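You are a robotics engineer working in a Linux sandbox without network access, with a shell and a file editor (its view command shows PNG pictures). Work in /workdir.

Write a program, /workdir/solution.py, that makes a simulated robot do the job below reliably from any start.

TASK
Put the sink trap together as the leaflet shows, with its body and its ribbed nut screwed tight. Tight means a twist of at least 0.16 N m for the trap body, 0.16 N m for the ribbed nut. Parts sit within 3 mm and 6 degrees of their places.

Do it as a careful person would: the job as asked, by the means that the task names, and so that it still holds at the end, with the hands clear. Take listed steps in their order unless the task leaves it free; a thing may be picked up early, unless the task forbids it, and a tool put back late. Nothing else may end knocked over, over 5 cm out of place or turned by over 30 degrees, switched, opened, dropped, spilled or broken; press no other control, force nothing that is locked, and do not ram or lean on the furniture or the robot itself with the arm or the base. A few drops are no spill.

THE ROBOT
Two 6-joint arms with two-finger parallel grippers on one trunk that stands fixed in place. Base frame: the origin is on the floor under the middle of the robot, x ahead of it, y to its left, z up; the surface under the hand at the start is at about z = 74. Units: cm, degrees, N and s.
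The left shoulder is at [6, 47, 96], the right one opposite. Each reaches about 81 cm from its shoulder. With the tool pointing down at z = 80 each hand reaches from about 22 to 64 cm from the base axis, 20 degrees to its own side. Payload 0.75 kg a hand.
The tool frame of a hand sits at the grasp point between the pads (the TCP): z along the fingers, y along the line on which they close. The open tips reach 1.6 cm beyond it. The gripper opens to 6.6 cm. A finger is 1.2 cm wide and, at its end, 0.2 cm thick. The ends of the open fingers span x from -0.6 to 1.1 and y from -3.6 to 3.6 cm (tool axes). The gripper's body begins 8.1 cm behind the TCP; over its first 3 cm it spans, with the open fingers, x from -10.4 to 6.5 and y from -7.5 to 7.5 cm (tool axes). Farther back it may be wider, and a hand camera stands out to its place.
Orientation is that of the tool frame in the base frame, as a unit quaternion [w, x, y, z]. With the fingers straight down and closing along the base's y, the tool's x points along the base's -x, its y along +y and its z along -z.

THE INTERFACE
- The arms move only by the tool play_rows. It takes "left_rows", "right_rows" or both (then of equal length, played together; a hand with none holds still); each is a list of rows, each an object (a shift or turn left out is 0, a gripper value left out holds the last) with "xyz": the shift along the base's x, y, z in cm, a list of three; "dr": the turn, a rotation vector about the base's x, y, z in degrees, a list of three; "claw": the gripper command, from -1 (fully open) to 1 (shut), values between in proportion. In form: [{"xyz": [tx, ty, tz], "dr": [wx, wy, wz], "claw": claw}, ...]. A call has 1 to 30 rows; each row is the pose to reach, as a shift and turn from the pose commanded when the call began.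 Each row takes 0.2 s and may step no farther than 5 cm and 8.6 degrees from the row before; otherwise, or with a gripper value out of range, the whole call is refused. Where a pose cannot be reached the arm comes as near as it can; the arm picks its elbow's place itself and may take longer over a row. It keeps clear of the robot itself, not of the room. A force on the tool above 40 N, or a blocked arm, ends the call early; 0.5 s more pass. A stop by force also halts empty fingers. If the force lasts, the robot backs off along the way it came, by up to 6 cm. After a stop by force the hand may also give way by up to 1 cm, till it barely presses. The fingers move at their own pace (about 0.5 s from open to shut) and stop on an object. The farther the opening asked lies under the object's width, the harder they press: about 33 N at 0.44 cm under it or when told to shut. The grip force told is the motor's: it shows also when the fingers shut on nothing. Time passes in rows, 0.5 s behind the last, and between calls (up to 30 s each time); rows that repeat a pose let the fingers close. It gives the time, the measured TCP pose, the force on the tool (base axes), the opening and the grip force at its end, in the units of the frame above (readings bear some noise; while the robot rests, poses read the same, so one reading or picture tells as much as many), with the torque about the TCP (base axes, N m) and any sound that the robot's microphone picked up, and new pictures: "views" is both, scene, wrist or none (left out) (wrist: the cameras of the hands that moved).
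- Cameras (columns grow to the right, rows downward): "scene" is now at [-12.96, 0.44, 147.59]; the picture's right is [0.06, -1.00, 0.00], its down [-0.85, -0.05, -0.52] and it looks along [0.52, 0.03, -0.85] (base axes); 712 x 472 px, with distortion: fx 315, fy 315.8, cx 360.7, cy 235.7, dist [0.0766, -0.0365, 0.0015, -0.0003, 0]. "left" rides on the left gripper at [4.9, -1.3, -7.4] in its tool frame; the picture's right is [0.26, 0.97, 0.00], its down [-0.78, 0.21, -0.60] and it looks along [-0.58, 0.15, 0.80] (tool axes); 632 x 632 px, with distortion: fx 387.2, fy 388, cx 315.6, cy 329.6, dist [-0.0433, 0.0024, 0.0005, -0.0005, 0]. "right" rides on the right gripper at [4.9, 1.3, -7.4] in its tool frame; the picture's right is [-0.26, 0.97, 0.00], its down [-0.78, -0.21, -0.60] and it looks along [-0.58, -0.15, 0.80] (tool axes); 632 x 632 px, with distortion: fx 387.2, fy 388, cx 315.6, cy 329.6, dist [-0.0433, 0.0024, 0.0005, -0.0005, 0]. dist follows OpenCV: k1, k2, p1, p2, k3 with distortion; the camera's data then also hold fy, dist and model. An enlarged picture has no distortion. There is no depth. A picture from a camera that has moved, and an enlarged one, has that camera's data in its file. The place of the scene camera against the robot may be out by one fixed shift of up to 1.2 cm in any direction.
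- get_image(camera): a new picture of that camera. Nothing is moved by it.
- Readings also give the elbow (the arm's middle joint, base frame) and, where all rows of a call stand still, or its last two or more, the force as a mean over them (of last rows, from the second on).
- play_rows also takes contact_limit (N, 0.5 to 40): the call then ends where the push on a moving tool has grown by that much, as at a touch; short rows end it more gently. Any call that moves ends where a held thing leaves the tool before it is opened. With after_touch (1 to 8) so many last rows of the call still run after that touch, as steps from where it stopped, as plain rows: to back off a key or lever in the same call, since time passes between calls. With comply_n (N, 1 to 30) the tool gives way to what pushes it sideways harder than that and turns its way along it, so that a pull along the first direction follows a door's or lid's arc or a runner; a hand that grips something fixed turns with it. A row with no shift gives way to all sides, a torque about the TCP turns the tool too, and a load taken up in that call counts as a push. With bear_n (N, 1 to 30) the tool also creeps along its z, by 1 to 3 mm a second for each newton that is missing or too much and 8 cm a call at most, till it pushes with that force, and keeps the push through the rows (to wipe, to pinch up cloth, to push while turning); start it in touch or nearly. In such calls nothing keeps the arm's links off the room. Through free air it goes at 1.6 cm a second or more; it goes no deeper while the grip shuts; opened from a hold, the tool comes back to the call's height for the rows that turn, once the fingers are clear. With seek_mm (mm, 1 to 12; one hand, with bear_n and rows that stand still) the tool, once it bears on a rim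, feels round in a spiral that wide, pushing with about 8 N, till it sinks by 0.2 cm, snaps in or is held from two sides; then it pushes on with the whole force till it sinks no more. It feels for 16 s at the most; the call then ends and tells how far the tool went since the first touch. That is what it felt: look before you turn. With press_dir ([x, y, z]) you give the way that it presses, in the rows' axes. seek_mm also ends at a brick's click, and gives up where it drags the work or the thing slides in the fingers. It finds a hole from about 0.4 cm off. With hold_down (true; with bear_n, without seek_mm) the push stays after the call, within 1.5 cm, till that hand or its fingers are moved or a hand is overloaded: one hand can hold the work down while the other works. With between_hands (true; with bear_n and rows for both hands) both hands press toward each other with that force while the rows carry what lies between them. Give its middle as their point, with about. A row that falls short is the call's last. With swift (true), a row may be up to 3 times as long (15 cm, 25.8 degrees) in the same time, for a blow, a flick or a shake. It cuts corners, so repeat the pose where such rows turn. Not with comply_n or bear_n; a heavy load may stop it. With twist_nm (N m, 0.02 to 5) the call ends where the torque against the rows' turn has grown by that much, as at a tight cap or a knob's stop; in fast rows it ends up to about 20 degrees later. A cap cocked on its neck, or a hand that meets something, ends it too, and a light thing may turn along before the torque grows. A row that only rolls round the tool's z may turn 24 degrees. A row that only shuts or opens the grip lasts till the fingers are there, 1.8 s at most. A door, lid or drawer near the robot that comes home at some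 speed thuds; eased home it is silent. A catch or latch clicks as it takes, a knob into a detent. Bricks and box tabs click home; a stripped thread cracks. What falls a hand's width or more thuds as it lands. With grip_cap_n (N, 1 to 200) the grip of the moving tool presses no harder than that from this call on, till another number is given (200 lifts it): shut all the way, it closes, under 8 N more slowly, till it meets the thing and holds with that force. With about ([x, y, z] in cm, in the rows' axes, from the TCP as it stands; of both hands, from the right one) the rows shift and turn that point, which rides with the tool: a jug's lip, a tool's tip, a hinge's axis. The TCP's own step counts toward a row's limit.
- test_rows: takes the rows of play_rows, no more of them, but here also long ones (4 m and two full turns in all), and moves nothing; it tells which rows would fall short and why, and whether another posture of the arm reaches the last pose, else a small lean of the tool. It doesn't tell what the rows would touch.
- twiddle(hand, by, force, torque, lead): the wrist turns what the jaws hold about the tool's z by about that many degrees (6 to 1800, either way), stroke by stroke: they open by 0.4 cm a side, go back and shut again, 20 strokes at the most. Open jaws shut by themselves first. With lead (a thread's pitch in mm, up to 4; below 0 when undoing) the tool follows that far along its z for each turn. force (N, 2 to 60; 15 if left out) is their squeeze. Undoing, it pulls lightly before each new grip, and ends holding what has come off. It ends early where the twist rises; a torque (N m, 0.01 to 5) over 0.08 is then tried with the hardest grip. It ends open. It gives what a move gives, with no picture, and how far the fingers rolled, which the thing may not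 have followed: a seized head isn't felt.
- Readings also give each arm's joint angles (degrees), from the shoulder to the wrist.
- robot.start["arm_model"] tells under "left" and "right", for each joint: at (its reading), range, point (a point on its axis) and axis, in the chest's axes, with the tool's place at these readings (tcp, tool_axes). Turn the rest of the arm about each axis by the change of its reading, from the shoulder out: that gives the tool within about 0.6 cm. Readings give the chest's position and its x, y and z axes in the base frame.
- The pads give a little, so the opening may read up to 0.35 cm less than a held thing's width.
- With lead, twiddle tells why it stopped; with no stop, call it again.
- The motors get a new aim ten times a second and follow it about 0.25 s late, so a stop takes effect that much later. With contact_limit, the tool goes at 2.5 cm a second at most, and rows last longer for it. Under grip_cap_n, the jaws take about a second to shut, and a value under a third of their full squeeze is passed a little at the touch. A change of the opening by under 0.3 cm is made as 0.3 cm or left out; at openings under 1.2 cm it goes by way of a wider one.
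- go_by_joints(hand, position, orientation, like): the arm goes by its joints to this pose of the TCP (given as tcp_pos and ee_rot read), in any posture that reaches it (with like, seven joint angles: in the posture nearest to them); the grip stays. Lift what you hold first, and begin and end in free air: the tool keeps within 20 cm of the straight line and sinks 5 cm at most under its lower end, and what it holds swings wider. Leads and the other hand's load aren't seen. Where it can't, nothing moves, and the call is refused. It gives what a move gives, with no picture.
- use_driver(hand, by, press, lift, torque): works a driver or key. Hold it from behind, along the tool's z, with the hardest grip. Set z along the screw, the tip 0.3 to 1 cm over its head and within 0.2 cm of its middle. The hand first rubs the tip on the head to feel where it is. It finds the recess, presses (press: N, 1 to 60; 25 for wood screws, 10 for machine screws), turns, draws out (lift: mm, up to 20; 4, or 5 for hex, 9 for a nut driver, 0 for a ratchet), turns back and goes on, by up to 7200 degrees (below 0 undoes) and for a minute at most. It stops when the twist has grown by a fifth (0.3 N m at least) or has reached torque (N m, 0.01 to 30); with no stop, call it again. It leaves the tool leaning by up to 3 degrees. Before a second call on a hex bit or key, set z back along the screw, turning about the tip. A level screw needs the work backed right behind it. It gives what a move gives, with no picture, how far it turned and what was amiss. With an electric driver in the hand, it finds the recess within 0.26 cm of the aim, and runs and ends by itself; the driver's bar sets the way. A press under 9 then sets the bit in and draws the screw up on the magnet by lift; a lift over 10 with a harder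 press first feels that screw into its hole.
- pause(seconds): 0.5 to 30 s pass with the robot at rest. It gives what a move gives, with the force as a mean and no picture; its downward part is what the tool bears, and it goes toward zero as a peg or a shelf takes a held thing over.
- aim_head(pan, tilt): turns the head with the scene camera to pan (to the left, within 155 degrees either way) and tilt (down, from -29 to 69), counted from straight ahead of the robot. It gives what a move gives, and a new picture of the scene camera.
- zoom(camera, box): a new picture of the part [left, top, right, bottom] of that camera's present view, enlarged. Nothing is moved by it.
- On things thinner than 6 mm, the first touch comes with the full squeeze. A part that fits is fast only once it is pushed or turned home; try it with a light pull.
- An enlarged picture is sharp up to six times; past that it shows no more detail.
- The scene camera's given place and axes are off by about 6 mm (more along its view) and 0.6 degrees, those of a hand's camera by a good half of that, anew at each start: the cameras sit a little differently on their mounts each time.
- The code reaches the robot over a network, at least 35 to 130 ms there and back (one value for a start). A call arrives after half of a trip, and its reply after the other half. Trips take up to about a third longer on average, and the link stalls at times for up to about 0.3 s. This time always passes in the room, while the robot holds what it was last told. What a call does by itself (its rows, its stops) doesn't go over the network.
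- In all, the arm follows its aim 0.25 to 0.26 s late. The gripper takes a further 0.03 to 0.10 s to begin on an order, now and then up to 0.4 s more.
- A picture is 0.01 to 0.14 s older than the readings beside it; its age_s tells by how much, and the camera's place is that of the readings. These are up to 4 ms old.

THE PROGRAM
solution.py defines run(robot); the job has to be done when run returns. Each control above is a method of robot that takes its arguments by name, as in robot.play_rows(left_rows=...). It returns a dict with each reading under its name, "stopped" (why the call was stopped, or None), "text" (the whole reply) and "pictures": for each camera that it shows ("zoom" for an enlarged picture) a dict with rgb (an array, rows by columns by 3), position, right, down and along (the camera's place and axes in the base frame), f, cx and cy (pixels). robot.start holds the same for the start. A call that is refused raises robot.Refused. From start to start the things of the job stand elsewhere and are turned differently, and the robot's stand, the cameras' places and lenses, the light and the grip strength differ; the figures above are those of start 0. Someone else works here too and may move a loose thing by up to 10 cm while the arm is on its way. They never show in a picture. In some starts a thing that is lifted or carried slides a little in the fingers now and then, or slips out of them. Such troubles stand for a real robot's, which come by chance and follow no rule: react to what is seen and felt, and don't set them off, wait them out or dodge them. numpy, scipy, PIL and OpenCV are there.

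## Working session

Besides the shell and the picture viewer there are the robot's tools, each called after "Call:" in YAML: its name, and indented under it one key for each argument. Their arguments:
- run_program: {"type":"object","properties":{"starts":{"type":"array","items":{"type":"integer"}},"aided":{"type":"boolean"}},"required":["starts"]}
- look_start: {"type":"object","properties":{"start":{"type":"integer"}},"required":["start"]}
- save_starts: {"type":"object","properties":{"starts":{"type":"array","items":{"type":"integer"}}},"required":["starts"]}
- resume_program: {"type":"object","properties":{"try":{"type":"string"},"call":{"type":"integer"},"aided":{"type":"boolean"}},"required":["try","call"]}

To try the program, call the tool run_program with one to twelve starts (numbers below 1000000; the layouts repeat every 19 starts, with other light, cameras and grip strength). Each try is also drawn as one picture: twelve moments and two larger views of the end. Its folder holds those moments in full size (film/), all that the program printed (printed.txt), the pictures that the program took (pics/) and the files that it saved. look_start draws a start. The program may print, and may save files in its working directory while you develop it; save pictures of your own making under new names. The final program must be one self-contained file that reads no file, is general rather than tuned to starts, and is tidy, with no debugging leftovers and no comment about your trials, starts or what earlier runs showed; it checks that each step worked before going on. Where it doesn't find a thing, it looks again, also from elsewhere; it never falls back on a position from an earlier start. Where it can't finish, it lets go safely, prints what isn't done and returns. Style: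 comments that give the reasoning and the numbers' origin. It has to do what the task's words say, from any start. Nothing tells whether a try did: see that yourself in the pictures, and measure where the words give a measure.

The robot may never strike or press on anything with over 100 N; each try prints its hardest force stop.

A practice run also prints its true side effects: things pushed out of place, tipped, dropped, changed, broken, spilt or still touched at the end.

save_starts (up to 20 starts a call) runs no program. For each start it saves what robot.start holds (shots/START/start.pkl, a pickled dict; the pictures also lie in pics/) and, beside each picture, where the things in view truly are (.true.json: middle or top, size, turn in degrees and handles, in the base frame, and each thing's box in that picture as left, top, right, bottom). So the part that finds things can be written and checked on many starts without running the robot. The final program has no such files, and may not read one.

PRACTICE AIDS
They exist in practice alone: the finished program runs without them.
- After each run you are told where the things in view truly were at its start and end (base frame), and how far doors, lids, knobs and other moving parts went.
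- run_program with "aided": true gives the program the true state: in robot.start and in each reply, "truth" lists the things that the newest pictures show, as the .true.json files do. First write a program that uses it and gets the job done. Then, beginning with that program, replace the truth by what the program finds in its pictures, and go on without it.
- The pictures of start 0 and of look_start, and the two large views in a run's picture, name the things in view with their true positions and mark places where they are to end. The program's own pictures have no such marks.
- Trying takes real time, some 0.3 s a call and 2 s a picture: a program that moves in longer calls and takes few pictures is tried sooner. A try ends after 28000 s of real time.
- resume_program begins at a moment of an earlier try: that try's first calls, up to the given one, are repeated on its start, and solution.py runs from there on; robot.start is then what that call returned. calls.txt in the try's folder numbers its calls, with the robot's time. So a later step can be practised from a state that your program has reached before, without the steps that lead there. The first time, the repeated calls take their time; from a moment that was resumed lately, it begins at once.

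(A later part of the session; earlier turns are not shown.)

View /workdir/runs/048_start30/film.png

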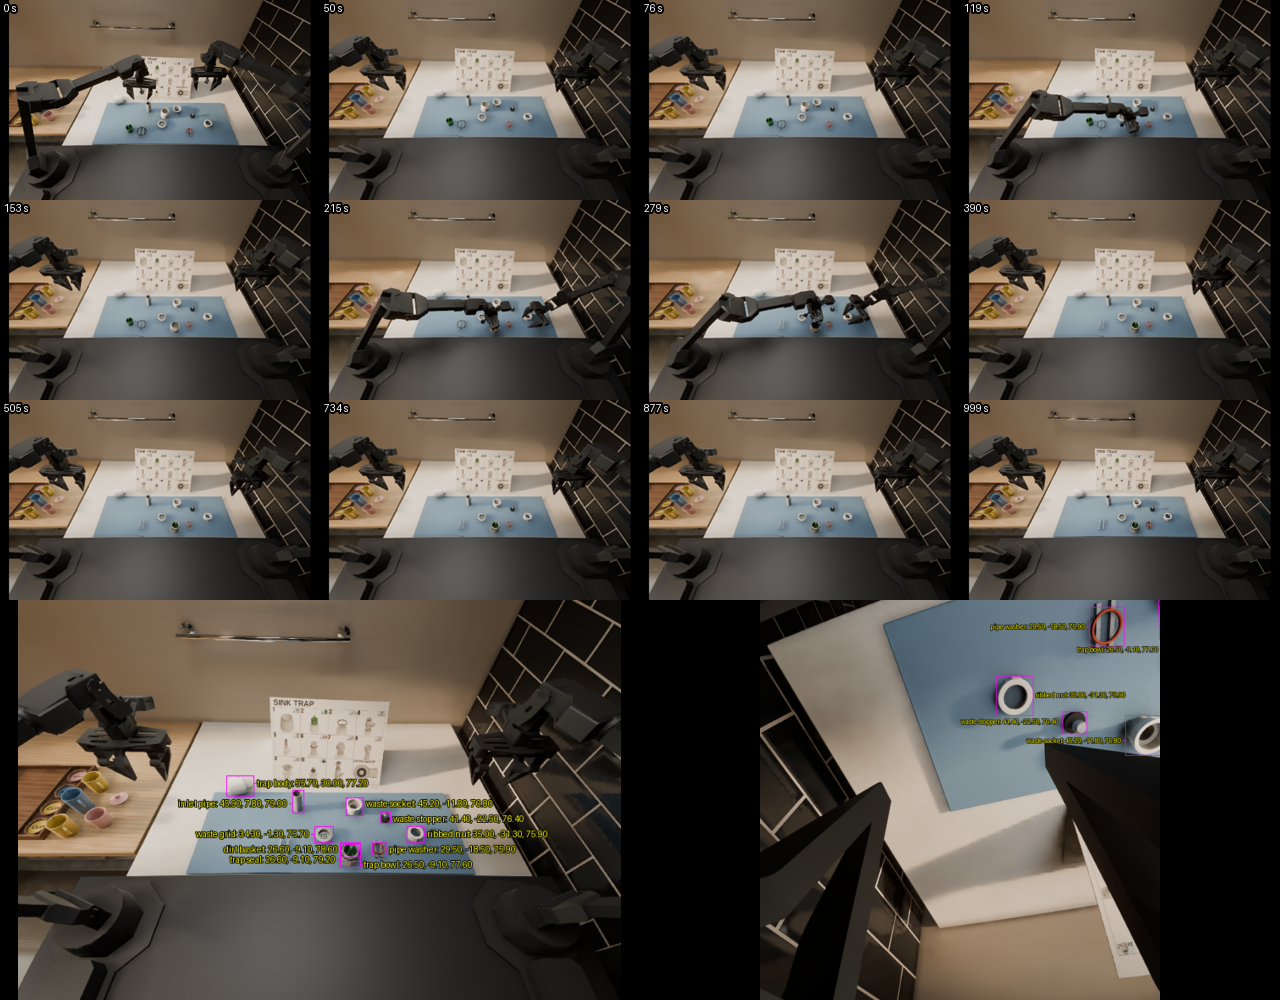

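```bash
cd /workdir; cat src/a_geom.py src/b_shapes.py src/c_vision.py
```

```text
import collections
import contextlib
import itertools

import cv2
import numpy as np
from scipy.spatial import ConvexHull
from scipy.spatial.transform import Rotation


class Trouble(Exception):
    """A step didn't work out."""


# ------------------------------------------------------------------------------------------
# Geometry.  Lengths are in cm, angles in degrees, poses are 4 x 4 matrices in the base frame.
# ------------------------------------------------------------------------------------------
UP = np.array([0.0, 0.0, 1.0])
DOWN = np.diag([-1.0, 1.0, -1.0])       # the tool's axes with the fingers straight down


def turn(vector):
    """The rotation matrix of a rotation vector in degrees."""
    return cv2.Rodrigues(np.radians(np.array(vector, float)))[0]


def turn_of(matrix):
    """The rotation vector, in degrees, of a rotation matrix."""
    return np.degrees(Rotation.from_matrix(matrix).as_rotvec())


def yaw(angle):
    return turn([0, 0, angle])


def pitch(angle):
    return turn([0, angle, 0])


def pose(place=(0, 0, 0), axes=None):
    result = np.eye(4)
    result[:3, 3] = place
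    if axes is not None:
        result[:3, :3] = axes
    return result


def inverse(frame):
    return pose(-frame[:3, :3].T @ frame[:3, 3], frame[:3, :3].T)


def apply(frame, points):
    return np.asarray(points, float) @ frame[:3, :3].T + frame[:3, 3]


def about(point, vector, shift=(0, 0, 0)):
    """The motion that turns about a point and then shifts."""
    axes = turn(vector)
    return pose(np.asarray(point) - axes @ point + shift, axes)


def length(vector):
    return float(np.linalg.norm(vector))


def unit(vector):
    return np.asarray(vector, float) / max(length(vector), 1e-12)


def swing(start, end):
    """The shortest rotation vector that takes one direction into another."""
    normal = np.cross(start, end)
    return unit(normal) * np.degrees(np.arctan2(length(normal), np.dot(start, end)))


def lean(frame):
    """By how many degrees a frame's z leans from the vertical."""
    return length(swing(frame[:3, 2], UP))


def upright(frame):
    """The nearest frame whose z is vertical, up or down."""
    return about(frame[:3, 3], swing(frame[:3, 2], UP * np.sign(frame[2, 2]))) @ frame


def bearing(vector):
    return float(np.degrees(np.arctan2(vector[1], vector[0])))


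def heading(angle):
    return np.array([np.cos(np.radians(angle)), np.sin(np.radians(angle)), 0.0])


def wrap(angle):
    return (angle + 180.0) % 360.0 - 180.0


# ------------------------------------------------------------------------------------------
# The parts.  Each is made of turned solids, given by their section (radius, height).
# ------------------------------------------------------------------------------------------
class Lathe:
    """A solid of revolution about its z; the section runs anticlockwise round the material."""

    def __init__(self, section, frame=None, faint=()):
        self.frame = np.eye(4) if frame is None else frame
        self.start = np.array(section, float)
        self.end = np.roll(self.start, -1, 0)
        along = self.end - self.start
        self.normal = along[:, ::-1] * [1, -1] / np.linalg.norm(along, axis=1)[:, None]
        self.faint = faint          # corners that show no line unless they are the silhouette
        self.radius, (self.low, self.high) = self.start[:, 0].max(), np.sort(self.start[:, 1])[[0, -1]]

    def edges(self, eye, step):
        """Points, tangents and weights of the rims and silhouettes as seen from eye."""
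        away, side = np.hypot(eye[0], eye[1]), np.arctan2(eye[1], eye[0])
        points, tangents, weights = [], [], []
        for i, ((r, z), (r2, z2), normal) in enumerate(zip(self.start, self.end, self.normal)):
            if r > 0.05:
                angle = side + np.linspace(0, 2 * np.pi, int(2 * np.pi * r / step) + 8, endpoint=False)
                facing = [n[0] * (away * np.cos(angle - side) - r) + n[1] * (eye[2] - z) > 0
                          for n in (self.normal[i - 1], normal)]
                sharp = self.normal[i - 1] @ normal < 0.9 and i not in self.faint
                weight = np.where(facing[0] ^ facing[1], 1.0, 0.6 * (facing[0] & sharp))
                angle, weight = angle[weight > 0], weight[weight > 0]
                cos, sin = np.cos(angle), np.sin(angle)
                points.append(np.stack([r * cos, r * sin, np.full(len(cos), z)], 1))
                tangents.append(np.stack([-sin, cos, 0 * cos], 1))
                weights.append(weight)
            if normal[0] > 0.2:
                cos = (r - normal[1] * (eye[2] - z) / normal[0]) / max(away, 1e-6)
                size = np.hypot(r2 - r, z2 - z)
                count = int(round(size / step))
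                for angle in (side + np.arccos(cos) * np.array([-1, 1]) if abs(cos) < 1 and count else ()):
                    a, b = (np.array([q * np.cos(angle), q * np.sin(angle), h]) for q, h in ((r, z), (r2, z2)))
                    points.append(a + (np.arange(count)[:, None] + 0.5) / count * (b - a))
                    tangents.append(np.tile((b - a) / size, (count, 1)))
                    weights.append(np.ones(count))
        return np.concatenate(points), np.concatenate(tangents), np.concatenate(weights)

    def hides(self, eye, points):
        """Which points have this solid between themselves and the eye."""
        ray = eye - points
        ray /= np.linalg.norm(ray, axis=1)[:, None]
        # The solid is taken 0.1 mm thinner, so that it doesn't hide its own silhouette.
        (r0, z0), (r1, z1) = (self.start - 0.01 * self.normal).T, (self.end - 0.01 * self.normal).T
        p2 = (points[:, :2] ** 2).sum(1)[:, None]
        pd = (points[:, :2] * ray[:, :2]).sum(1)[:, None]
        d2 = (ray[:, :2] ** 2).sum(1)[:, None]
        pz, dz = points[:, 2:], ray[:, 2:]
        flat = np.abs(z1 - z0) < 1e-6
        with np.errstate(all="ignore"):
            t = (z0[flat] - pz) / dz
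            radius = np.sqrt(p2 + 2 * t * pd + t * t * d2)
            hidden = ((t > 0.04) & ((radius - r0[flat]) * (radius - r1[flat]) < 0)).any(1)
            r0, z0, r1, z1 = r0[~flat], z0[~flat], r1[~flat], z1[~flat]
            slope = (r1 - r0) / (z1 - z0)
            here, grows = r0 + slope * (pz - z0), slope * dz
            a, b, c = d2 - grows ** 2, pd - here * grows, p2 - here ** 2
            root = np.sqrt(b * b - a * c)
            for t in ((-b - root) / a, (-b + root) / a):
                z = pz + t * dz
                hidden |= ((t > 0.04) & ((z - z0) * (z - z1) < 0)).any(1)
        return hidden

    def distance(self, points):
        """From each point to the cylinder round the solid."""
        return np.maximum(np.hypot(points[:, 0], points[:, 1]) - self.radius,
                          np.maximum(self.low - points[:, 2], points[:, 2] - self.high))

    def skin(self):
        """Points about 1 cm apart on the surface."""
        points = []
        for a, b in zip(self.start, self.end):
            for r, z in np.linspace(a, b, int(length(b - a)) + 1, endpoint=False):
                points += [r * heading(angle) + z * UP for angle in np.arange(0, 360, 360 / int(6 * r + 1))]
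        return np.array(points)


class Block:
    """The convex hull of some corners; lines are those of its edges that show as straight ones."""

    def __init__(self, corners, lines=()):
        self.frame = np.eye(4)
        self.corners = np.array(corners, float)
        self.hull = ConvexHull(self.corners)
        self.planes = np.unique(self.hull.equations.round(6), axis=0)
        self.lines = lines
        self.radius, self.high = 0.0, 0.0

    def edges(self, eye, step):
        points, tangents = [np.zeros((0, 3))], [np.zeros((0, 3))]
        for first, second in self.lines:
            a, b = self.corners[first], self.corners[second]
            count = int(length(b - a) / step) + 1
            points.append(a + (np.arange(count)[:, None] + 0.5) / count * (b - a))
            tangents.append(np.tile(unit(b - a), (count, 1)))
        points = np.concatenate(points)
        return points, np.concatenate(tangents), np.ones(len(points))

    def hides(self, eye, points):
        """Clip each line of sight by the faces, taken 0.1 mm farther in: does a piece remain?"""
        here = points @ self.planes[:, :3].T + self.planes[:, 3] + 0.01
        there = self.planes[:, :3] @ eye + self.planes[:, 3] + 0.01
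        with np.errstate(all="ignore"):
            crossing = here / (here - there)
        enters = np.where(here > 0, np.where(there < here, crossing, np.inf), 0).max(1)
        leaves = np.where((there > 0) & (here <= 0), crossing, 1).min(1)
        return enters < leaves

    def distance(self, points):
        return (points @ self.planes[:, :3].T + self.planes[:, 3]).max(1)

    def skin(self):
        points = []
        for a, b, c in self.corners[self.hull.simplices]:
            count = int(max(length(b - a), length(c - a), length(c - b)) / 1.5) + 1
            points += [a + (i * (b - a) + j * (c - a)) / count
                       for i in range(count + 1) for j in range(count + 1 - i)]
        points = np.array(points)
        kept = np.unique(np.round(points / 1.2), axis=0, return_index=True)[1]
        return np.r_[self.corners, points[kept]]


def box(xs, ys, zs):
    return Block([(x, y, z) for x in xs for y in ys for z in zs])


class Shape:
    def __init__(self, name, *solids):
        self.name, self.solids = name, solids
        self.radius, self.height = solids[0].radius, solids[0].high
        self.middle = np.array([0, 0, self.height / 2])
        self.skin = np.concatenate([apply(solid.frame, solid.skin()) for solid in solids])
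        self.centre = (self.skin.min(0) + self.skin.max(0)) / 2        # of the ball round it
        self.size = np.linalg.norm(self.skin - self.centre, axis=1).max()


# The sections were measured by fitting them to enlarged pictures of each part.
OUTLET_HEIGHT, OUTLET_REACH = 3.2, 5.8
BOWL = Shape("bowl", Lathe([(0, 0), (2.77, 0), (2.9, 0.18), (2.9, 4.2), (2.5, 4.2), (2.5, 5.4),
                            (2.4, 5.6), (2.2, 5.6), (2.2, 0.35), (0, 0.35)], faint=(4, 5, 8)))
BASKET = Shape("basket", Lathe([(0, 0), (1.88, 0), (2.1, 4.3), (1.9, 4.3), (1.7, 0.25), (0.5, 0.25),
                                (0.5, 6.7), (0.36, 6.8), (0, 6.8)], faint=(4, 5)))
SEAL = Shape("seal", Lathe([(2.63, 0), (2.84, 0), (2.9, 0.07), (2.9, 0.32), (2.84, 0.4), (2.63, 0.4),
                            (2.56, 0.32), (2.56, 0.07)], faint=range(8)))
BODY = Shape("body", Lathe([(2.66, 0), (2.95, 0), (2.95, 5.2), (2.6, 5.8), (1.97, 5.8), (1.97, 7.94),
                            (1.92, 8), (1.65, 8), (1.65, 5.25), (2.66, 5.25)], faint=(5, 8, 9)),
             Lathe([(1.54, 2.7), (1.7, 2.7), (1.7, 4.8), (1.85, 4.8), (1.85, OUTLET_REACH),
                    (1.54, OUTLET_REACH)], pose([0, 0, OUTLET_HEIGHT], pitch(90)), faint=(0, 1, 2)))
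PIPE = Shape("pipe", Lathe([(1.3, 0), (1.6, 0), (1.6, 8.5), (1.3, 8.5)]))
WASHER = Shape("washer", Lathe([(1.72, 0), (1.9, 0), (1.95, 0.08), (1.95, 0.5), (1.9, 0.6), (1.72, 0.6),
                                (1.64, 0.5), (1.64, 0.08)], faint=range(8)))
NUT = Shape("nut", Lathe([(2.1, 0), (2.46, 0), (2.46, 2.2), (1.66, 2.2), (1.66, 1.92), (2.1, 1.92)]))
SOCKET = Shape("socket", Lathe([(1.7, 0), (2, 0), (2, 2.08), (2.5, 2.08), (2.8, 4), (2.22, 4), (2.1, 3.85),
                                (2.1, 2.1), (1.3, 2.1), (1.3, 1.8), (1.7, 1.8)], faint=(6,)))
GRID = Shape("grid", Lathe([(0, 0), (1.9, 0), (2, 0.3), (2, 1.58), (3, 1.58), (2.9, 1.8), (1.9, 1.8),
                            (1.77, 1.62), (1.77, 0.25), (0, 0.25)], faint=(7,)))
STOPPER = Shape("stopper", Lathe([(0, 0), (1.55, 0), (1.7, 0.8), (1.6, 1), (0.45, 1), (0.45, 1.9),
                                  (0.9, 2.18), (0.9, 3.1), (0.6, 3.3), (0, 3.3)], faint=(2, 4)))
PARTS = (BOWL, BASKET, SEAL, BODY, PIPE, WASHER, NUT, SOCKET, GRID, STOPPER)     # the leaflet's order
RINGS = (SEAL, WASHER)


def finger(side):
    """A finger in the tool frame with the hand shut, as fitted to the hand cameras' pictures."""
    blade = [(0.9, 0, 1.45), (-0.07, 0, 1.45), (0.9, 0.2, 1.45), (-0.07, 0.2, 1.45),
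             (-2.37, 0.63, -5), (2.22, 0.63, -5), (2.22, 2.95, -5), (-2.37, 2.95, -5)]
    knuckle = [(x, y, z) for y in (0.63, 3.3) for x, z in
               ((1.8, -3.9), (2.85, -5), (2.8, -5.8), (2.2, -8.1), (-2.4, -8.1), (-2.4, -5))]
    return Shape("finger", Block(np.multiply(blade, [1, side, 1]), lines=((0, 1), (1, 4), (2, 6))),
                 Block(np.multiply(knuckle, [1, side, 1])))


FINGERS = {side: finger(side) for side in (-1, 1)}
# The rail, the camera in use, the housing opposite it, and the motor up to the wrist.
PALM = Shape("palm", box((-3, 3), (-7.5, 7.5), (-11, -7.5)), box((3, 6.5), (-3, 3), (-11, -7)),
             box((-12, -3), (-3, 3), (-14, -8.1)), box((-4, 4), (-4.5, 4.5), (-22, -11)))
WIDEST = 6.6


def fingers_at(width):
    return [(FINGERS[side], pose([0, side * width / 2, 0])) for side in (-1, 1)]


# ------------------------------------------------------------------------------------------
# Seeing: the outlines of known shapes are fitted to the edges of pictures.
# ------------------------------------------------------------------------------------------
MARGIN = 80     # the farthest that an outline is slid, in pixels of a shrunk picture


class View:
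    """One picture, its camera and its edges."""

    def __init__(self, picture):
        self.rgb = np.ascontiguousarray(picture["rgb"])
        self.height, self.width = self.rgb.shape[:2]
        axes = np.array([picture["right"], picture["down"], picture["along"]], float).T
        self.pose = pose(picture["position"], Rotation.from_matrix(axes).as_matrix())
        self.focal = np.array([picture["f"], picture.get("fy") or picture["f"]], float)
        self.centre = np.array([picture["cx"], picture["cy"]], float)
        self.dist = np.array(picture.get("dist", np.zeros(5)), float)
        self._edges, self._layers = {}, {}

    @property
    def place(self):
        return self.pose[:3, 3]

    def project(self, points):
        local = (np.atleast_2d(points) - self.place) @ self.pose[:3, :3]
        x, y = (local[:, :2] / np.maximum(local[:, 2:], 0.3)).T
        k1, k2, p1, p2, k3 = self.dist
        r2 = np.minimum(x * x + y * y, 2.5)     # the lens model folds back far outside the picture
        radial = 1 + r2 * (k1 + r2 * (k2 + r2 * k3))
        bent = np.stack([x * radial + 2 * p1 * x * y + p2 * (r2 + 2 * x * x),
                         y * radial + p1 * (r2 + 2 * y * y) + 2 * p2 * x * y], 1)
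        return bent * self.focal + self.centre

    def rays(self, pixels):
        flat = (np.atleast_2d(pixels) - self.centre) / self.focal
        flat = cv2.undistortPoints(flat.reshape(-1, 1, 2), np.eye(3), self.dist).reshape(-1, 2)
        return np.c_[flat, np.ones(len(flat))] @ self.pose[:3, :3].T

    def on_level(self, pixels, level):
        rays = self.rays(pixels)
        return self.place + rays * ((level - self.place[2]) / rays[:, 2:])

    def scale(self, point):
        """Pixels per cm at a point."""
        return self.focal[0] / max((point - self.place) @ self.pose[:3, 2], 1.0)

    def shows(self, pixels, margin=3):
        return np.all((pixels > margin) & (pixels < np.array([self.width, self.height]) - 1 - margin), 1)

    def off_middle(self, point):
        """How far from the picture's middle a point shows; 1 is the picture's rim."""
        return np.abs(2 * self.project(point)[0] / [self.width, self.height] - 1).max()

    def edges(self, shrink=1):
        """The colour gradient's tensor (xx, xy, yy), in units of the picture's own grain."""
        if shrink not in self._edges:
            # The logarithm makes an edge in the shade count like one in the light.
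            image = np.log(self.rgb.astype(np.float32) + 30)
            if shrink > 1:
                image = cv2.GaussianBlur(image, (0, 0), 0.4 * shrink)[::shrink, ::shrink]
            image = cv2.GaussianBlur(image, (0, 0), 0.9)
            dx, dy = cv2.Sobel(image, -1, 1, 0, scale=1 / 8), cv2.Sobel(image, -1, 0, 1, scale=1 / 8)
            tensor = np.stack([(dx * dx).mean(2), (dx * dy).mean(2), (dy * dy).mean(2)], 2)
            grain = max(3.0 * np.sqrt(np.median(tensor[..., 0] + tensor[..., 2])), 0.012)
            self._edges[shrink] = tensor / np.float32(grain ** 2)
        return self._edges[shrink]

    def layers(self, shrink):
        """How clear an edge each pixel has in each of twelve directions, with a blank margin."""
        if shrink not in self._layers:
            clear = [saturate(edge_strength(self.edges(shrink), np.cos(angle), np.sin(angle)))
                     for angle in np.arange(12) * np.pi / 12]
            self._layers[shrink] = [np.pad(cv2.GaussianBlur(layer.astype(np.float32), (0, 0), 0.8), MARGIN)
                                    for layer in clear]
        return self._layers[shrink]

    def tints(self, points):
        """The colours at some points as brightness, red less blue and green, in logarithms, so
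        that the light and the camera's cast cancel in the difference of two tints."""
        pixels = self.project(points)
        columns, rows = np.round(pixels[self.shows(pixels)]).astype(int).T
        red, green, blue = colour = np.log(self.rgb[rows, columns] + 10.0).T
        return np.c_[colour.mean(0), red - blue, green - colour.mean(0)]

    def tint(self, points):
        tints = self.tints(points)
        return np.median(tints, 0) if len(tints) else np.full(3, np.inf)


def edge_strength(tensor, nx, ny):
    """The gradient across a line with this normal, less what runs along it (clutter has both)."""
    xx, xy, yy = tensor[..., 0], tensor[..., 1], tensor[..., 2]
    across = np.maximum(nx * nx * xx + 2 * nx * ny * xy + ny * ny * yy, 0)
    return np.maximum(np.sqrt(across) - 1.5 * np.sqrt(np.maximum(xx + yy - across, 0)), 0)


def saturate(strength):
    return strength ** 2 / (strength ** 2 + 1)


class Thing:
    """Shapes that move as one, at a pose."""

    def __init__(self, members, at):
        self.members = members
        self.shape = members[0][0]
        self.pose = at.copy()
        self.match = self.seen = 0.0        # the share of its visible outline on edges; its length
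        self.least_match = 0.0              # that share among the edges that run the worst way
        self.evidence = None                # the normal equations of the last fit

    @property
    def middle(self):
        return apply(self.pose, self.shape.middle)

    def solids(self):
        return [(solid, self.pose @ at @ solid.frame) for shape, at in self.members
                for solid in shape.solids]

    def motion_to(self, other):
        """The shift of its middle and the turn that would bring it to another pose."""
        return np.r_[apply(other, self.shape.middle) - self.middle,
                     turn_of(other[:3, :3] @ self.pose[:3, :3].T)]

    def may_hide(self, eye, other):
        """Do the balls round the two overlap as seen from eye?"""
        sights = [apply(thing.pose, thing.shape.centre) - eye for thing in (self, other)]
        spans = [np.arcsin(min(1.0, max(shape.size + length(at[:3, 3]) for shape, at in thing.members)
                               / length(sight))) for thing, sight in zip((self, other), sights)]
        return max(spans) > 1.5 or np.arccos(np.clip(unit(sights[0]) @ unit(sights[1]), -1, 1)) < sum(spans)

    def visible(self, view, points, others):
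        """Which of its points are in the picture and hidden neither by itself nor by others."""
        keep = view.shows(view.project(points)) & ((points - view.place) @ view.pose[:3, 2] > 1)
        for solid, at in [solid for thing in (self, *others) for solid in thing.solids()]:
            back = inverse(at)
            keep[keep] = ~solid.hides(apply(back, view.place), apply(back, points[keep]))
        return keep

    def face(self, view, others=()):
        """The points of its first shape's surface that show."""
        points = apply(self.pose, self.shape.skin)
        return points[self.visible(view, points, others)]

    def outline(self, view, others=(), spacing=7.0):
        """Visible edge points: in space, in the picture, their normals there, their weights."""
        step = max(spacing / view.scale(self.middle), 0.08)
        found = []
        for solid, at in self.solids():
            points, tangents, weights = solid.edges(apply(inverse(at), view.place), step)
            found.append((apply(at, points), tangents @ at[:3, :3].T, weights))
        points, tangents, weights = (np.concatenate(column) for column in zip(*found))
        keep = self.visible(view, points, others)
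        points, tangents, weights = points[keep], tangents[keep], weights[keep]
        pixels = view.project(points)
        along = view.project(points + 0.01 * tangents) - pixels
        size = np.maximum(np.linalg.norm(along, axis=1), 1e-9)
        normals = np.stack([-along[:, 1], along[:, 0]], 1) / size[:, None]
        # Points that crowd in the picture, where an edge runs away from the camera, count less.
        weights = weights * np.minimum(size / (0.01 * view.scale(self.middle)), 1.0) * step
        return points, pixels, normals, weights


def nearest_edges(view, pixels, normals, reach):
    """For each point the offset along its normal to the likeliest edge, and how clear that is."""
    shrink = 1 if reach < 7 else 2 if reach < 16 else 4
    half = int(np.ceil(2.2 * reach / shrink)) + 1
    offsets = np.arange(-half, half + 1, dtype=np.float32)
    tensor = 0
    for slide in (-1.5, 0, 1.5):        # three parallel probes average out the grain
        start = pixels / shrink + slide * normals[:, ::-1] * [1, -1]
        grid = (start[:, None] + offsets[None, :, None] * normals[:, None]).astype(np.float32)
        tensor = tensor + cv2.remap(view.edges(shrink), grid, None, cv2.INTER_LINEAR) / 3
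    strength = edge_strength(tensor, normals[:, :1], normals[:, 1:])
    before, here, after = strength[:, :-2], strength[:, 1:-1], strength[:, 2:]
    fine = np.clip(0.5 * (before - after) / np.minimum(before - 2 * here + after, -1e-6), -0.5, 0.5)
    where = (offsets[1:-1] + fine) * shrink
    merit = ((here >= before) & (here > after)) * saturate(here) * np.exp(-0.5 * (where / reach) ** 2)
    best = np.argmax(merit * (1 + here) ** 0.25, 1)
    rows = np.arange(len(best))
    return where[rows, best], merit[rows, best]


def slide_search(view, thing, others, reach, grain=0.07):
    """The three best shifts across the view, up to reach cm, that lay the outline on edges.
    A grain of 0.7 mm resolves the thinnest rims; a coarser one forgives a rougher guess."""
    scale = view.scale(thing.middle)
    shrink = int(max(1, round(scale * grain)))
    _, pixels, normals, weights = thing.outline(view, others, spacing=4.0 * shrink)
    if len(pixels) < 8:
        return []
    span = min(int(np.ceil(reach * scale / shrink)), MARGIN - 1)
    layers = view.layers(shrink)
    bins = np.round(np.arctan2(normals[:, 1], normals[:, 0]) / (np.pi / 12)).astype(int) % 12
    total = np.zeros((2 * span + 1, 2 * span + 1), np.float32)
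    for (u, v), k, weight in zip(np.round(pixels / shrink).astype(int) + MARGIN - span, bins, weights):
        total += np.float32(weight) * layers[k][v:v + 2 * span + 1, u:u + 2 * span + 1]
    total /= weights.sum()
    peaks = np.argwhere(total >= cv2.dilate(total, np.ones((5, 5))))
    peaks = peaks[np.argsort(-total[tuple(peaks.T)])[:3]]
    middle = view.project(thing.middle)[0]
    distance = length(thing.middle - view.place)
    result = []
    for row, column in peaks:
        ray = unit(view.rays(middle + np.array([column - span, row - span]) * shrink)[0])
        # The view is turned, not shifted, onto the edges: that keeps the outline's shape.
        result.append((float(total[row, column]),
                       about(view.place, swing((thing.middle - view.place) / distance, ray))))
    return result


def outline_slope(view, middle, points, pixels, normals):
    """By how many pixels each point of an outline moves outward with a shift and a turn."""
    slope = np.stack([((view.project(points + 0.01 * axis) - pixels) * normals).sum(1)
                      for axis in np.eye(3)], 1) / 0.01
    return np.c_[slope, np.radians(np.cross(points - middle, slope))]


def settle(view, thing, others, expected, doubt, reaches=(0.2, 0.12, 0.07, 0.04, 0.03)):
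    """Gauss-Newton steps that pull the outline onto the edges within reach (cm), against a spring
    toward the expected pose that is as soft as the doubt (a covariance) about it."""
    stiffness = np.linalg.inv(doubt)
    thing.match = thing.seen = 0.0
    for reach in reaches:
        middle = thing.middle
        points, pixels, normals, weights = thing.outline(view, others)
        if len(points) < 8:
            return
        scale = view.scale(middle)
        misses, merits = nearest_edges(view, pixels, normals, max(reach * scale, 1.0))
        # An edge is good to about 0.1 mm plus half a pixel, anew along each cm of outline.
        noise = 0.01 * scale + 0.5
        rows, misses = outline_slope(view, middle, points, pixels, normals) / noise, misses / noise
        robust = weights * merits
        for width in (4.0, 2.0, 1.2, 1.2):
            normal, pull = rows.T @ (rows * robust[:, None]), rows.T @ (robust * misses)
            step = np.linalg.solve(normal + stiffness, pull + stiffness @ thing.motion_to(expected))
            robust = weights * merits / (1 + ((misses - rows @ step) / (width * max(1, reach / 0.05))) ** 2)
        thing.pose = about(middle, step[3:], step[:3]) @ thing.pose
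        thing.evidence = normal, pull - normal @ step
    _, pixels, normals, weights = thing.outline(view, others)
    if len(pixels) >= 8:
        merits = nearest_edges(view, pixels, normals, 0.02 * scale + 0.7)[1]
        thing.seen, thing.match = weights.sum(), weights @ merits / weights.sum()
        ways = weights * (normals @ [np.cos(np.arange(8) * np.pi / 8), np.sin(np.arange(8) * np.pi / 8)]).T ** 4
        thing.least_match = (ways @ merits / (ways.sum(1) + 1e-9)).min()


def locate(view, thing, others, doubt):
    """Find a thing near its pose: slide a few likely outlines over the view, settle the best."""
    expected, middle = thing.pose, thing.middle
    sight = unit(middle - view.place)
    across = np.eye(3) - np.outer(sight, sight)
    reach = 2 * np.sqrt(np.linalg.eigvalsh(across @ doubt[:3, :3] @ across)[-1])
    others = [other for other in others if other.may_hide(view.place, thing)]
    points, pixels, normals, _ = thing.outline(view, others)
    if len(points) < 8:
        return
    # The ways in which the doubt changes the outline's form by more than 0.6 mm are tried out.
    rows = outline_slope(view, middle, points, pixels, normals)
    rows = (rows - normals @ np.linalg.lstsq(normals, rows, rcond=None)[0]) / view.scale(middle)
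    root = np.linalg.cholesky(doubt)
    sizes, ways = np.linalg.eigh(root.T @ rows.T @ rows @ root / len(rows))
    found = []
    for motion in [np.zeros(6)] + [share * root @ way for size, way in zip(sizes, ways.T)
                                   if size > 0.06 ** 2 for share in (-0.8, 0.8)]:
        thing.pose = about(middle, motion[3:], motion[:3]) @ expected
        found += [(merit, move @ thing.pose) for merit, move in slide_search(view, thing, others, reach)]
    found.sort(key=lambda entry: -entry[0])
    best = (0.0, 0.0, expected, None)
    for start in [start for merit, start in found[:4] if merit > 0.7 * found[0][0]] + [expected]:
        thing.pose = start
        settle(view, thing, others, expected, doubt)
        if thing.match > best[0]:
            best = (thing.match, thing.seen, thing.pose, thing.evidence)
    thing.match, thing.seen, thing.pose, thing.evidence = best
```

```bash
cd /workdir; cat src/d_belief.py src/f_world.py
```

```text
# ------------------------------------------------------------------------------------------
# Knowing: one Kalman filter holds the errors of the arms and cameras and the parts' poses.
# ------------------------------------------------------------------------------------------
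class Belief:
    """The joint covariance of items that have six numbers each and can be nudged."""

    def __init__(self):
        self.items = []
        self.cov = np.zeros((0, 0))

    def add(self, item, spread):
        item.slot = slice(len(self.cov), len(self.cov) + 6)
        self.items.append(item)
        self.cov = np.pad(self.cov, (0, 6))
        self.loosen(item, spread)
        return item

    def loosen(self, item, spread, hinge=None):
        """Add doubt; that of a frame's turn is about the hinge, a point in its carrier's frame."""
        root = np.diag(spread * np.ones(6))
        if hinge is not None:
            root[:3, 3:] = np.radians(np.cross(root[3:, 3:], apply(item.local, item.pivot) - hinge)).T
        self.cov[item.slot, item.slot] += root @ root.T

    def forget(self, item, spread, hinge=None):
        self.cov[item.slot] = self.cov[:, item.slot] = 0
        self.loosen(item, spread, hinge)

    def nudge(self, change):
        for item in self.items:
            item.nudge(change[item.slot])

    def copy(self):
        return self.cov.copy(), [dict(vars(item)) for item in self.items]

    def revert(self, copy):
        self.cov = copy[0].copy()
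        for item, state in zip(self.items, copy[1]):
            vars(item).update(state)


class Angles:
    """One number for each joint of an arm."""

    def __init__(self, value=0.0):
        self.value = np.full(6, value)

    def nudge(self, change):
        self.value = self.value + change


class Frame:
    """A pose in the base frame or, with a carrier, in that arm's tool frame.  Its six numbers
    are a shift along these axes and a turn about the pivot."""

    def __init__(self, local, pivot=(0, 0, 0), carrier=None):
        self.local, self.pivot, self.carrier = local, pivot, carrier

    @property
    def pose(self):
        return self.carrier.pose @ self.local if self.carrier else self.local

    def nudge(self, change):
        self.local = about(apply(self.local, self.pivot), change[3:], change[:3]) @ self.local

    def slope(self, point, size):
        """How a point that rides on this frame shifts and turns with each number of the belief."""
        result = self.carrier.slope(point, size) if self.carrier else np.zeros((6, size))
        axes = self.carrier.pose[:3, :3] if self.carrier else np.eye(3)
        lever = point - apply(self.pose, self.pivot)
        result[:, self.slot] = np.block([[axes, np.radians(np.cross(axes.T, lever)).T],
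                                         [np.zeros((3, 3)), axes]])
        return result


class Camera(Frame):
    """The pose that comes with a picture is only the first guess: its error changes with the
    wrist's roll, while the joint angles and a learnt mount give the pose to 0.2 mm."""

    def __init__(self, name, picture, carrier=None):
        self.name, self.wide = name, View(picture)
        super().__init__(inverse(carrier.pose) @ self.wide.pose if carrier else self.wide.pose, carrier=carrier)


class Part(Frame):
    def __init__(self, shape, members=None, carrier=None):
        super().__init__(np.eye(4), shape.middle, carrier)
        self.shape, self.members = shape, members or [(shape, np.eye(4))]
        self.found = False          # whether its pose is known at all
        self.finder = None          # the camera that found it
        self.shifted = False        # whether it has been moved out of the way
        self.fitted = False         # whether it is in its place in the trap
        self.tight = 0.0            # the twist with which it is screwed down

    def thing(self):
        return Thing(self.members, self.pose)


# ------------------------------------------------------------------------------------------
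# The workplace: where things are, from the pictures.
# ------------------------------------------------------------------------------------------
TABLE, BOARD, BOARD_SIZE = 74.0, 74.8, np.array([32.0, 86.0])       # the board is 8 mm thick
BARS = 0.8                      # the rings lie on two bars each, this high
# The parts' tints less the board's, and how far they stray with the light and the view.
WHITE, BLACK = (0.05, 0.35, -0.02), (-0.85, 0.25, -0.02)
TINTS = {BOWL: WHITE, BASKET: (-0.7, 0.07, 0.23), SEAL: BLACK, BODY: (0.25, 0.35, -0.02),
         PIPE: (-0.15, 0.27, -0.02), WASHER: (-0.4, 1.15, -0.16), NUT: WHITE, SOCKET: WHITE,
         GRID: (-0.3, 0.37, -0.02), STOPPER: BLACK}
TINT_SPREAD = np.array([0.4, 0.25, 0.1])


def attitudes(shape):
    """The ways in which a part can rest on a flat top, each with whether its bearing matters."""
    ways = [(np.eye(3), shape is BODY)]
    if shape in (BOWL, NUT, SOCKET, GRID):
        ways.append((pitch(180), False))
    if shape is BODY:       # on its side it rolls by 11 degrees either way, till the outlet bears
        ways += [(turn([90 * way, 0, 0]) @ yaw(-11 * way), True) for way in (1, -1)]
    elif shape not in (SEAL, WASHER, GRID):     # a tapered one lies with its axis off the level
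        ways.append((pitch(90 - {BASKET: 3, SOCKET: 11, STOPPER: -19}.get(shape, 0)), True))
    return ways


def resting(shape, axes, middle, level=BOARD):
    """The pose of a part with these axes, its middle over a place and its lowest point on a level."""
    place = np.r_[middle[:2], 0] - axes @ shape.middle
    return pose([*place[:2], level - (shape.skin @ axes[2]).min()], axes)


def tint_misfit(tint, expected):
    return np.square((tint - expected) / TINT_SPREAD).sum(-1)


class World:
    def __init__(self, robot):
        self.robot, self.belief = robot, Belief()
        self.arms = [Arm(robot, side, self.belief) for side in ("left", "right")]
        for arm, other in zip(self.arms, self.arms[::-1]):
            arm.other = other
            # The task gives the mounts' errors: some 3 mm and 0.3 degrees.
            arm.camera = self.belief.add(Camera(arm.side, robot.start["pictures"][arm.side], arm),
                                         [0.3, 0.3, 0.4, 0.3, 0.3, 0.3])
            arm.fingers = self.belief.add(Part(FINGERS[1], fingers_at(WIDEST), arm), 0.0)
        picture = robot.aim_head(pan=0, tilt=50)["pictures"]["scene"]
        self.scene = self.belief.add(Camera("scene", picture), [1.0, 1.0, 1.0, 0.7, 0.7, 0.7])
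        self.parts = {shape: self.belief.add(Part(shape), 0.0) for shape in PARTS}
        self.board = None       # its near right and far left corners
        self.bars = []          # points on the bars that the rings lie on
        self.site = None        # where the trap is built
        self.prepared = False   # whether the arms' errors have been learnt

    def picture(self, camera, points=None):
        """A new view from a camera: all of it, or enlarged round some points."""
        wide = camera.wide
        if points is None:
            view = View(self.robot.get_image(camera=camera.name)["pictures"][camera.name])
        else:
            wide.pose = camera.pose
            pixels, size = wide.project(points), np.array([wide.width, wide.height])
            low, high = np.clip(pixels.min(0), 0, size), np.clip(pixels.max(0), 0, size)
            half = size * np.clip(((high - low) / size).max(), 1 / 6, 1) / 2
            middle = np.clip((low + high) / 2, half, size - half)
            frame = np.r_[middle - half, middle + half].astype(int).tolist()
            view = View(self.robot.zoom(camera=camera.name, box=frame)["pictures"]["zoom"])
        view.camera, view.pose = camera, camera.pose
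        return view

    def in_the_way(self, camera, part):
        """All that may hide a part from a camera."""
        things = [other.thing() for other in self.parts.values() if other.found and other is not part]
        for arm in self.arms:
            if part is not arm.fingers:
                things.append(Thing(fingers_at(arm.width), arm.pose))
            if camera is not arm.camera:
                things.append(Thing([(PALM, np.eye(4))], arm.pose))
        return things

    def doubt(self, camera, part):
        """How the part's pose against the camera hangs on the belief, its covariance, and what
        the edges' noise doesn't cover: the models' sizes tell the distance to 0.5 % only."""
        middle, size = apply(part.pose, part.pivot), len(self.belief.cov)
        slope, sight = part.slope(middle, size) - camera.slope(middle, size), middle - camera.pose[:3, 3]
        floor = np.diag(np.square([0.01] * 3 + [0.3] * 3))
        floor[:3, :3] += 0.005 ** 2 * np.outer(sight, sight)
        return slope, slope @ self.belief.cov @ slope.T, floor

    def fit(self, view, part):
        """A part's outline laid on a view's edges near where it is believed to be; None where too
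        little of it would show to tell."""
        view.pose, thing = view.camera.pose, part.thing()
        others = self.in_the_way(view.camera, part)
        if thing.outline(view, others)[3].sum() < 6:
            return None
        _, doubt, floor = self.doubt(view.camera, part)
        locate(view, thing, others, 2.5 * doubt + 9 * floor)
        return thing

    def measure(self, view, part):
        """Learn from a part's fit.  Returns whether it is there, or None if the view can't tell."""
        thing = self.fit(view, part)
        # A true fit has 50 to 90 % of its outline on edges, the bare board gives under 20 %.
        return thing and bool(thing.match > 0.4 and thing.seen > 5 and self.learn(view, part, thing))

    def measure_from(self, guesses, spread, views, part):
        """Measure a part anew from the best of several guesses of its pose on its carrier."""
        def merit(guess):
            part.local = guess
            things = [self.fit(view, part) for view in views]
            return sum((thing.match - 0.3) * thing.seen for thing in things if thing)
        self.belief.forget(part, spread)
        part.local = max(guesses, key=merit) if len(guesses) > 1 else guesses[0]
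        return any([self.measure(view, part) for view in views])

    def learn(self, view, part, thing):
        """The filter's update by a fit, unless that lies too far from what was expected."""
        normal, pull = thing.evidence
        normal = normal + 1e-6 * np.eye(6)
        fit, total = inverse(view.pose) @ thing.pose, np.zeros(len(self.belief.cov))
        for _ in range(3):      # the first errors are several degrees, so the update is iterated
            view.pose = view.camera.pose
            slope, doubt, floor = self.doubt(view.camera, part)
            evidence = pull + normal @ (part.thing().motion_to(view.pose @ fit) + slope @ total)
            blend = np.linalg.inv(np.eye(6) + normal @ (doubt + floor))
            surprise = np.linalg.solve(normal, evidence) @ blend @ evidence
            if surprise > 40 and not total.any():       # chance gives some 6, hardly ever 25
                return False
            gain = self.belief.cov @ slope.T @ blend
            self.belief.nudge(gain @ evidence - total)
            total = gain @ evidence
        cov = self.belief.cov - gain @ normal @ slope @ self.belief.cov
        self.belief.cov = (cov + cov.T) / 2
        return True

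    def find_board(self):
        """The board is the rectangle of its size that is bluest inside its rim against outside."""
        view = self.picture(self.scene)
        ground = np.stack(np.meshgrid(np.arange(10, 90, 0.5), np.arange(-70, 70, 0.5), [BOARD],
                                      indexing="ij"), -1)[:, :, 0]
        pixels = view.project(ground.reshape(-1, 3)).reshape(*ground.shape[:2], 2).astype(np.float32)
        colour = np.log(cv2.remap(view.rgb, pixels, None, cv2.INTER_LINEAR) + 10.0)
        sizes = [(2 * BOARD_SIZE[::-1] + more).astype(int) for more in (-7, 1, 9)]      # bands of 2 cm
        sums = [cv2.boxFilter(colour[..., 2] - colour[..., 0], -1, size.tolist(), normalize=False)
                for size in sizes]
        inside, outside = np.diff(sums, axis=0) / np.diff(np.prod(sizes, axis=1))[:, None, None]
        best = np.unravel_index(np.argmax(inside - outside), inside.shape)
        if (inside - outside)[best] < 0.1:      # the board gives about 0.3
            raise Trouble("the board isn't to be seen")
        self.board = ground[best][:2] + np.outer([-0.5, 0.5], BOARD_SIZE)

    def level(self, points, margin=0.0):
        """The height of what lies under some points: the board, taken wider by margin, or the table."""
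        over = np.all((points[..., :2] > self.board[0] - margin) & (points[..., :2] < self.board[1] + margin), -1)
        return np.where(over, BOARD, TABLE)

    def places(self, step, margin):
        """Points step apart all over the board and a margin round it."""
        xs, ys = (np.linspace(low - margin, high + margin, int((high - low + 2 * margin) / step) + 2)
                  for low, high in self.board.T)
        return np.array([(x, y, BOARD) for x in xs for y in ys])

    def tiles(self):
        """Four enlarged views that cover the board, and overlap by more than any part's size."""
        x, y = self.board.mean(0)
        return [self.picture(self.scene, np.array([(x + dx, y + along + dy, z) for dy in (-17, 17)
                                                   for dx, z in ((-21, TABLE), (21, TABLE + 6))]))
                for along in (-33, -11, 11, 33)]

    def trap(self):
        return [part for part in self.parts.values() if part.fitted]

    def lose(self, part):
        """A part isn't where it was, and so neither is what it carried."""
        part.found, part.fitted, part.carrier, part.tight = False, False, None, 0.0
        for other in self.parts.values():
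            if other.carrier is part:
                self.lose(other)

    def with_riders(self, part):
        """A part, and for the bowl all that is fitted to it."""
        return self.trap() if part.shape is BOWL and part.fitted else [part]

    def riders(self, part):
        return [(other.shape, inverse(part.pose) @ other.pose) for other in self.with_riders(part)]

    def tipped(self, shape, place):
        """The axes of a part that stands half over the board's edge near a place, if one is near."""
        beyond = np.r_[self.board[0] - place[:2], place[:2] - self.board[1]]
        angle = np.degrees(np.arcsin(min((BOARD - TABLE) / shape.radius, 0.4)))
        return [turn(angle * heading(270 + 90 * side)) for side in np.flatnonzero(np.abs(beyond) < 6)]

    def candidates(self, views, part, margin):
        """The likeliest poses of a part, or of the trap so far, on the board or within a margin."""
        shape, members = part.shape, self.riders(part)
        ways = [(np.eye(3), self.parts[BODY].fitted)] if len(members) > 1 else attitudes(shape)
        ways = [[yaw(angle) @ axes for angle in range(0, 360, 15 if matters else 360)] for axes, matters in ways]
        # An outline keeps its form over a sixth of the distance from the camera.
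        step = min(np.linalg.norm(self.places(4, 0) - views[0].place, axis=1)) / 6
        rough = [[] for _ in range(len(ways) + 1)]
        for place in self.places(step, margin):
            view = min(views, key=lambda view: view.off_middle(place))
            level = self.level(place, 2.5) + BARS / 2 * (shape in RINGS)
            starts = [(kind, resting(shape, axes, place, level)) for kind, way in enumerate(ways) for axes in way]
            starts += [(-1, resting(shape, axes, place, TABLE)) for axes in self.tipped(shape, place)]
            for kind, start in starts if view.off_middle(place) < 1 else ():
                thing = Thing(members, start)
                for merit, move in slide_search(view, thing, (), 0.6 * step, grain=0.17):
                    moved = view.on_level(view.project(apply(move, thing.middle)), thing.middle[2])[0]
                    if self.level(moved, margin + 3) == BOARD and (kind >= 0 or self.level(moved, -2.5) < BOARD):
                        rough[kind].append((merit, Thing(members, pose(moved - thing.middle) @ start), view))
        board = {view: view.tint(self.places(2, -1)) for view in views}

        def merit_of(match, thing, view):
            return match - 0.1 * tint_misfit(view.tint(thing.face(view)) - board[view], TINTS[shape])
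        for kind, entries in enumerate(rough):
            entries = sorted(entries, key=lambda entry: -entry[0])[:40]
            for _, thing, _ in sorted(entries, key=lambda entry: -merit_of(*entry))[:7]:
                view, start = min(views, key=lambda view: view.off_middle(thing.middle)), thing.pose
                settle(view, thing, (), start, np.diag(np.square(self.spread(part, start))),
                       reaches=(0.5, 0.3, 0.2, 0.12, 0.07, 0.05))
                # The plainest account is preferred: a part that stands, and as it was guessed to.
                # Long edges, as the board's, fit a lying part's sides but not its ends.
                strained = 0.05 * (kind > 0 and shape is not BODY) + 0.004 * abs(lean(thing.pose) - lean(start))
                if thing.seen > 8:
                    yield merit_of((thing.match + thing.least_match) / 2, thing, view) - strained, part, thing, view

    def spread(self, part, at):
        """How well a part's pose is known from its resting on something alone."""
        low = apply(at, part.shape.skin)
        low = low[low[:, 2] < low[:, 2].min() + 1]
        # The scene camera may be out by 1.5 cm, and a part that is over the board's edge tips.
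        if (self.level(low, -1.0) < self.level(low, 2.5)).any():
            return 3, 3, 0.5, 10, 10, 10
        if part.shape in RINGS:         # it may be on its bars or beside them
            return 3, 3, 0.4, 3, 3, 1
        return (3, 3, 0.02, 0.1, 0.1, 10) if abs(at[2, 2]) > 0.99 else (3, 3, 0.1, 3, 3, 10)

    def search(self, views, parts, margin=2.0, least=0.27):
        """Find some parts anywhere.  The fits that account for the most outline come first, and
        what they hide or stand on is no longer open to the others."""
        for part in self.trap():
            part.found = self.parts[BOWL].found
        fits = [fit for part in parts for fit in self.candidates(views, part, margin) if fit[0] > least]
        for _, part, thing, view in sorted(fits, key=lambda fit: (0.2 - fit[0]) * np.sqrt(fit[2].seen)):
            others = self.in_the_way(view.camera, part)
            if (not part.found and len(thing.face(view, others)) > 0.5 * len(thing.face(view))
                    and all(gap(other.members, other.pose, skin(thing.members, thing.pose)) > -0.4
                            for other in others)):
                spread = self.spread(part, thing.pose)
                part.local, part.finder = thing.pose, view.camera
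                if spread[3] < 1:
                    part.local = resting(part.shape, upright(thing.pose)[:3, :3], thing.middle,
                                         self.level(thing.middle))
                self.belief.forget(part, spread)
                part.found = self.learn(view, part, thing)
        for part in self.trap():
            part.found = self.parts[BOWL].found
```

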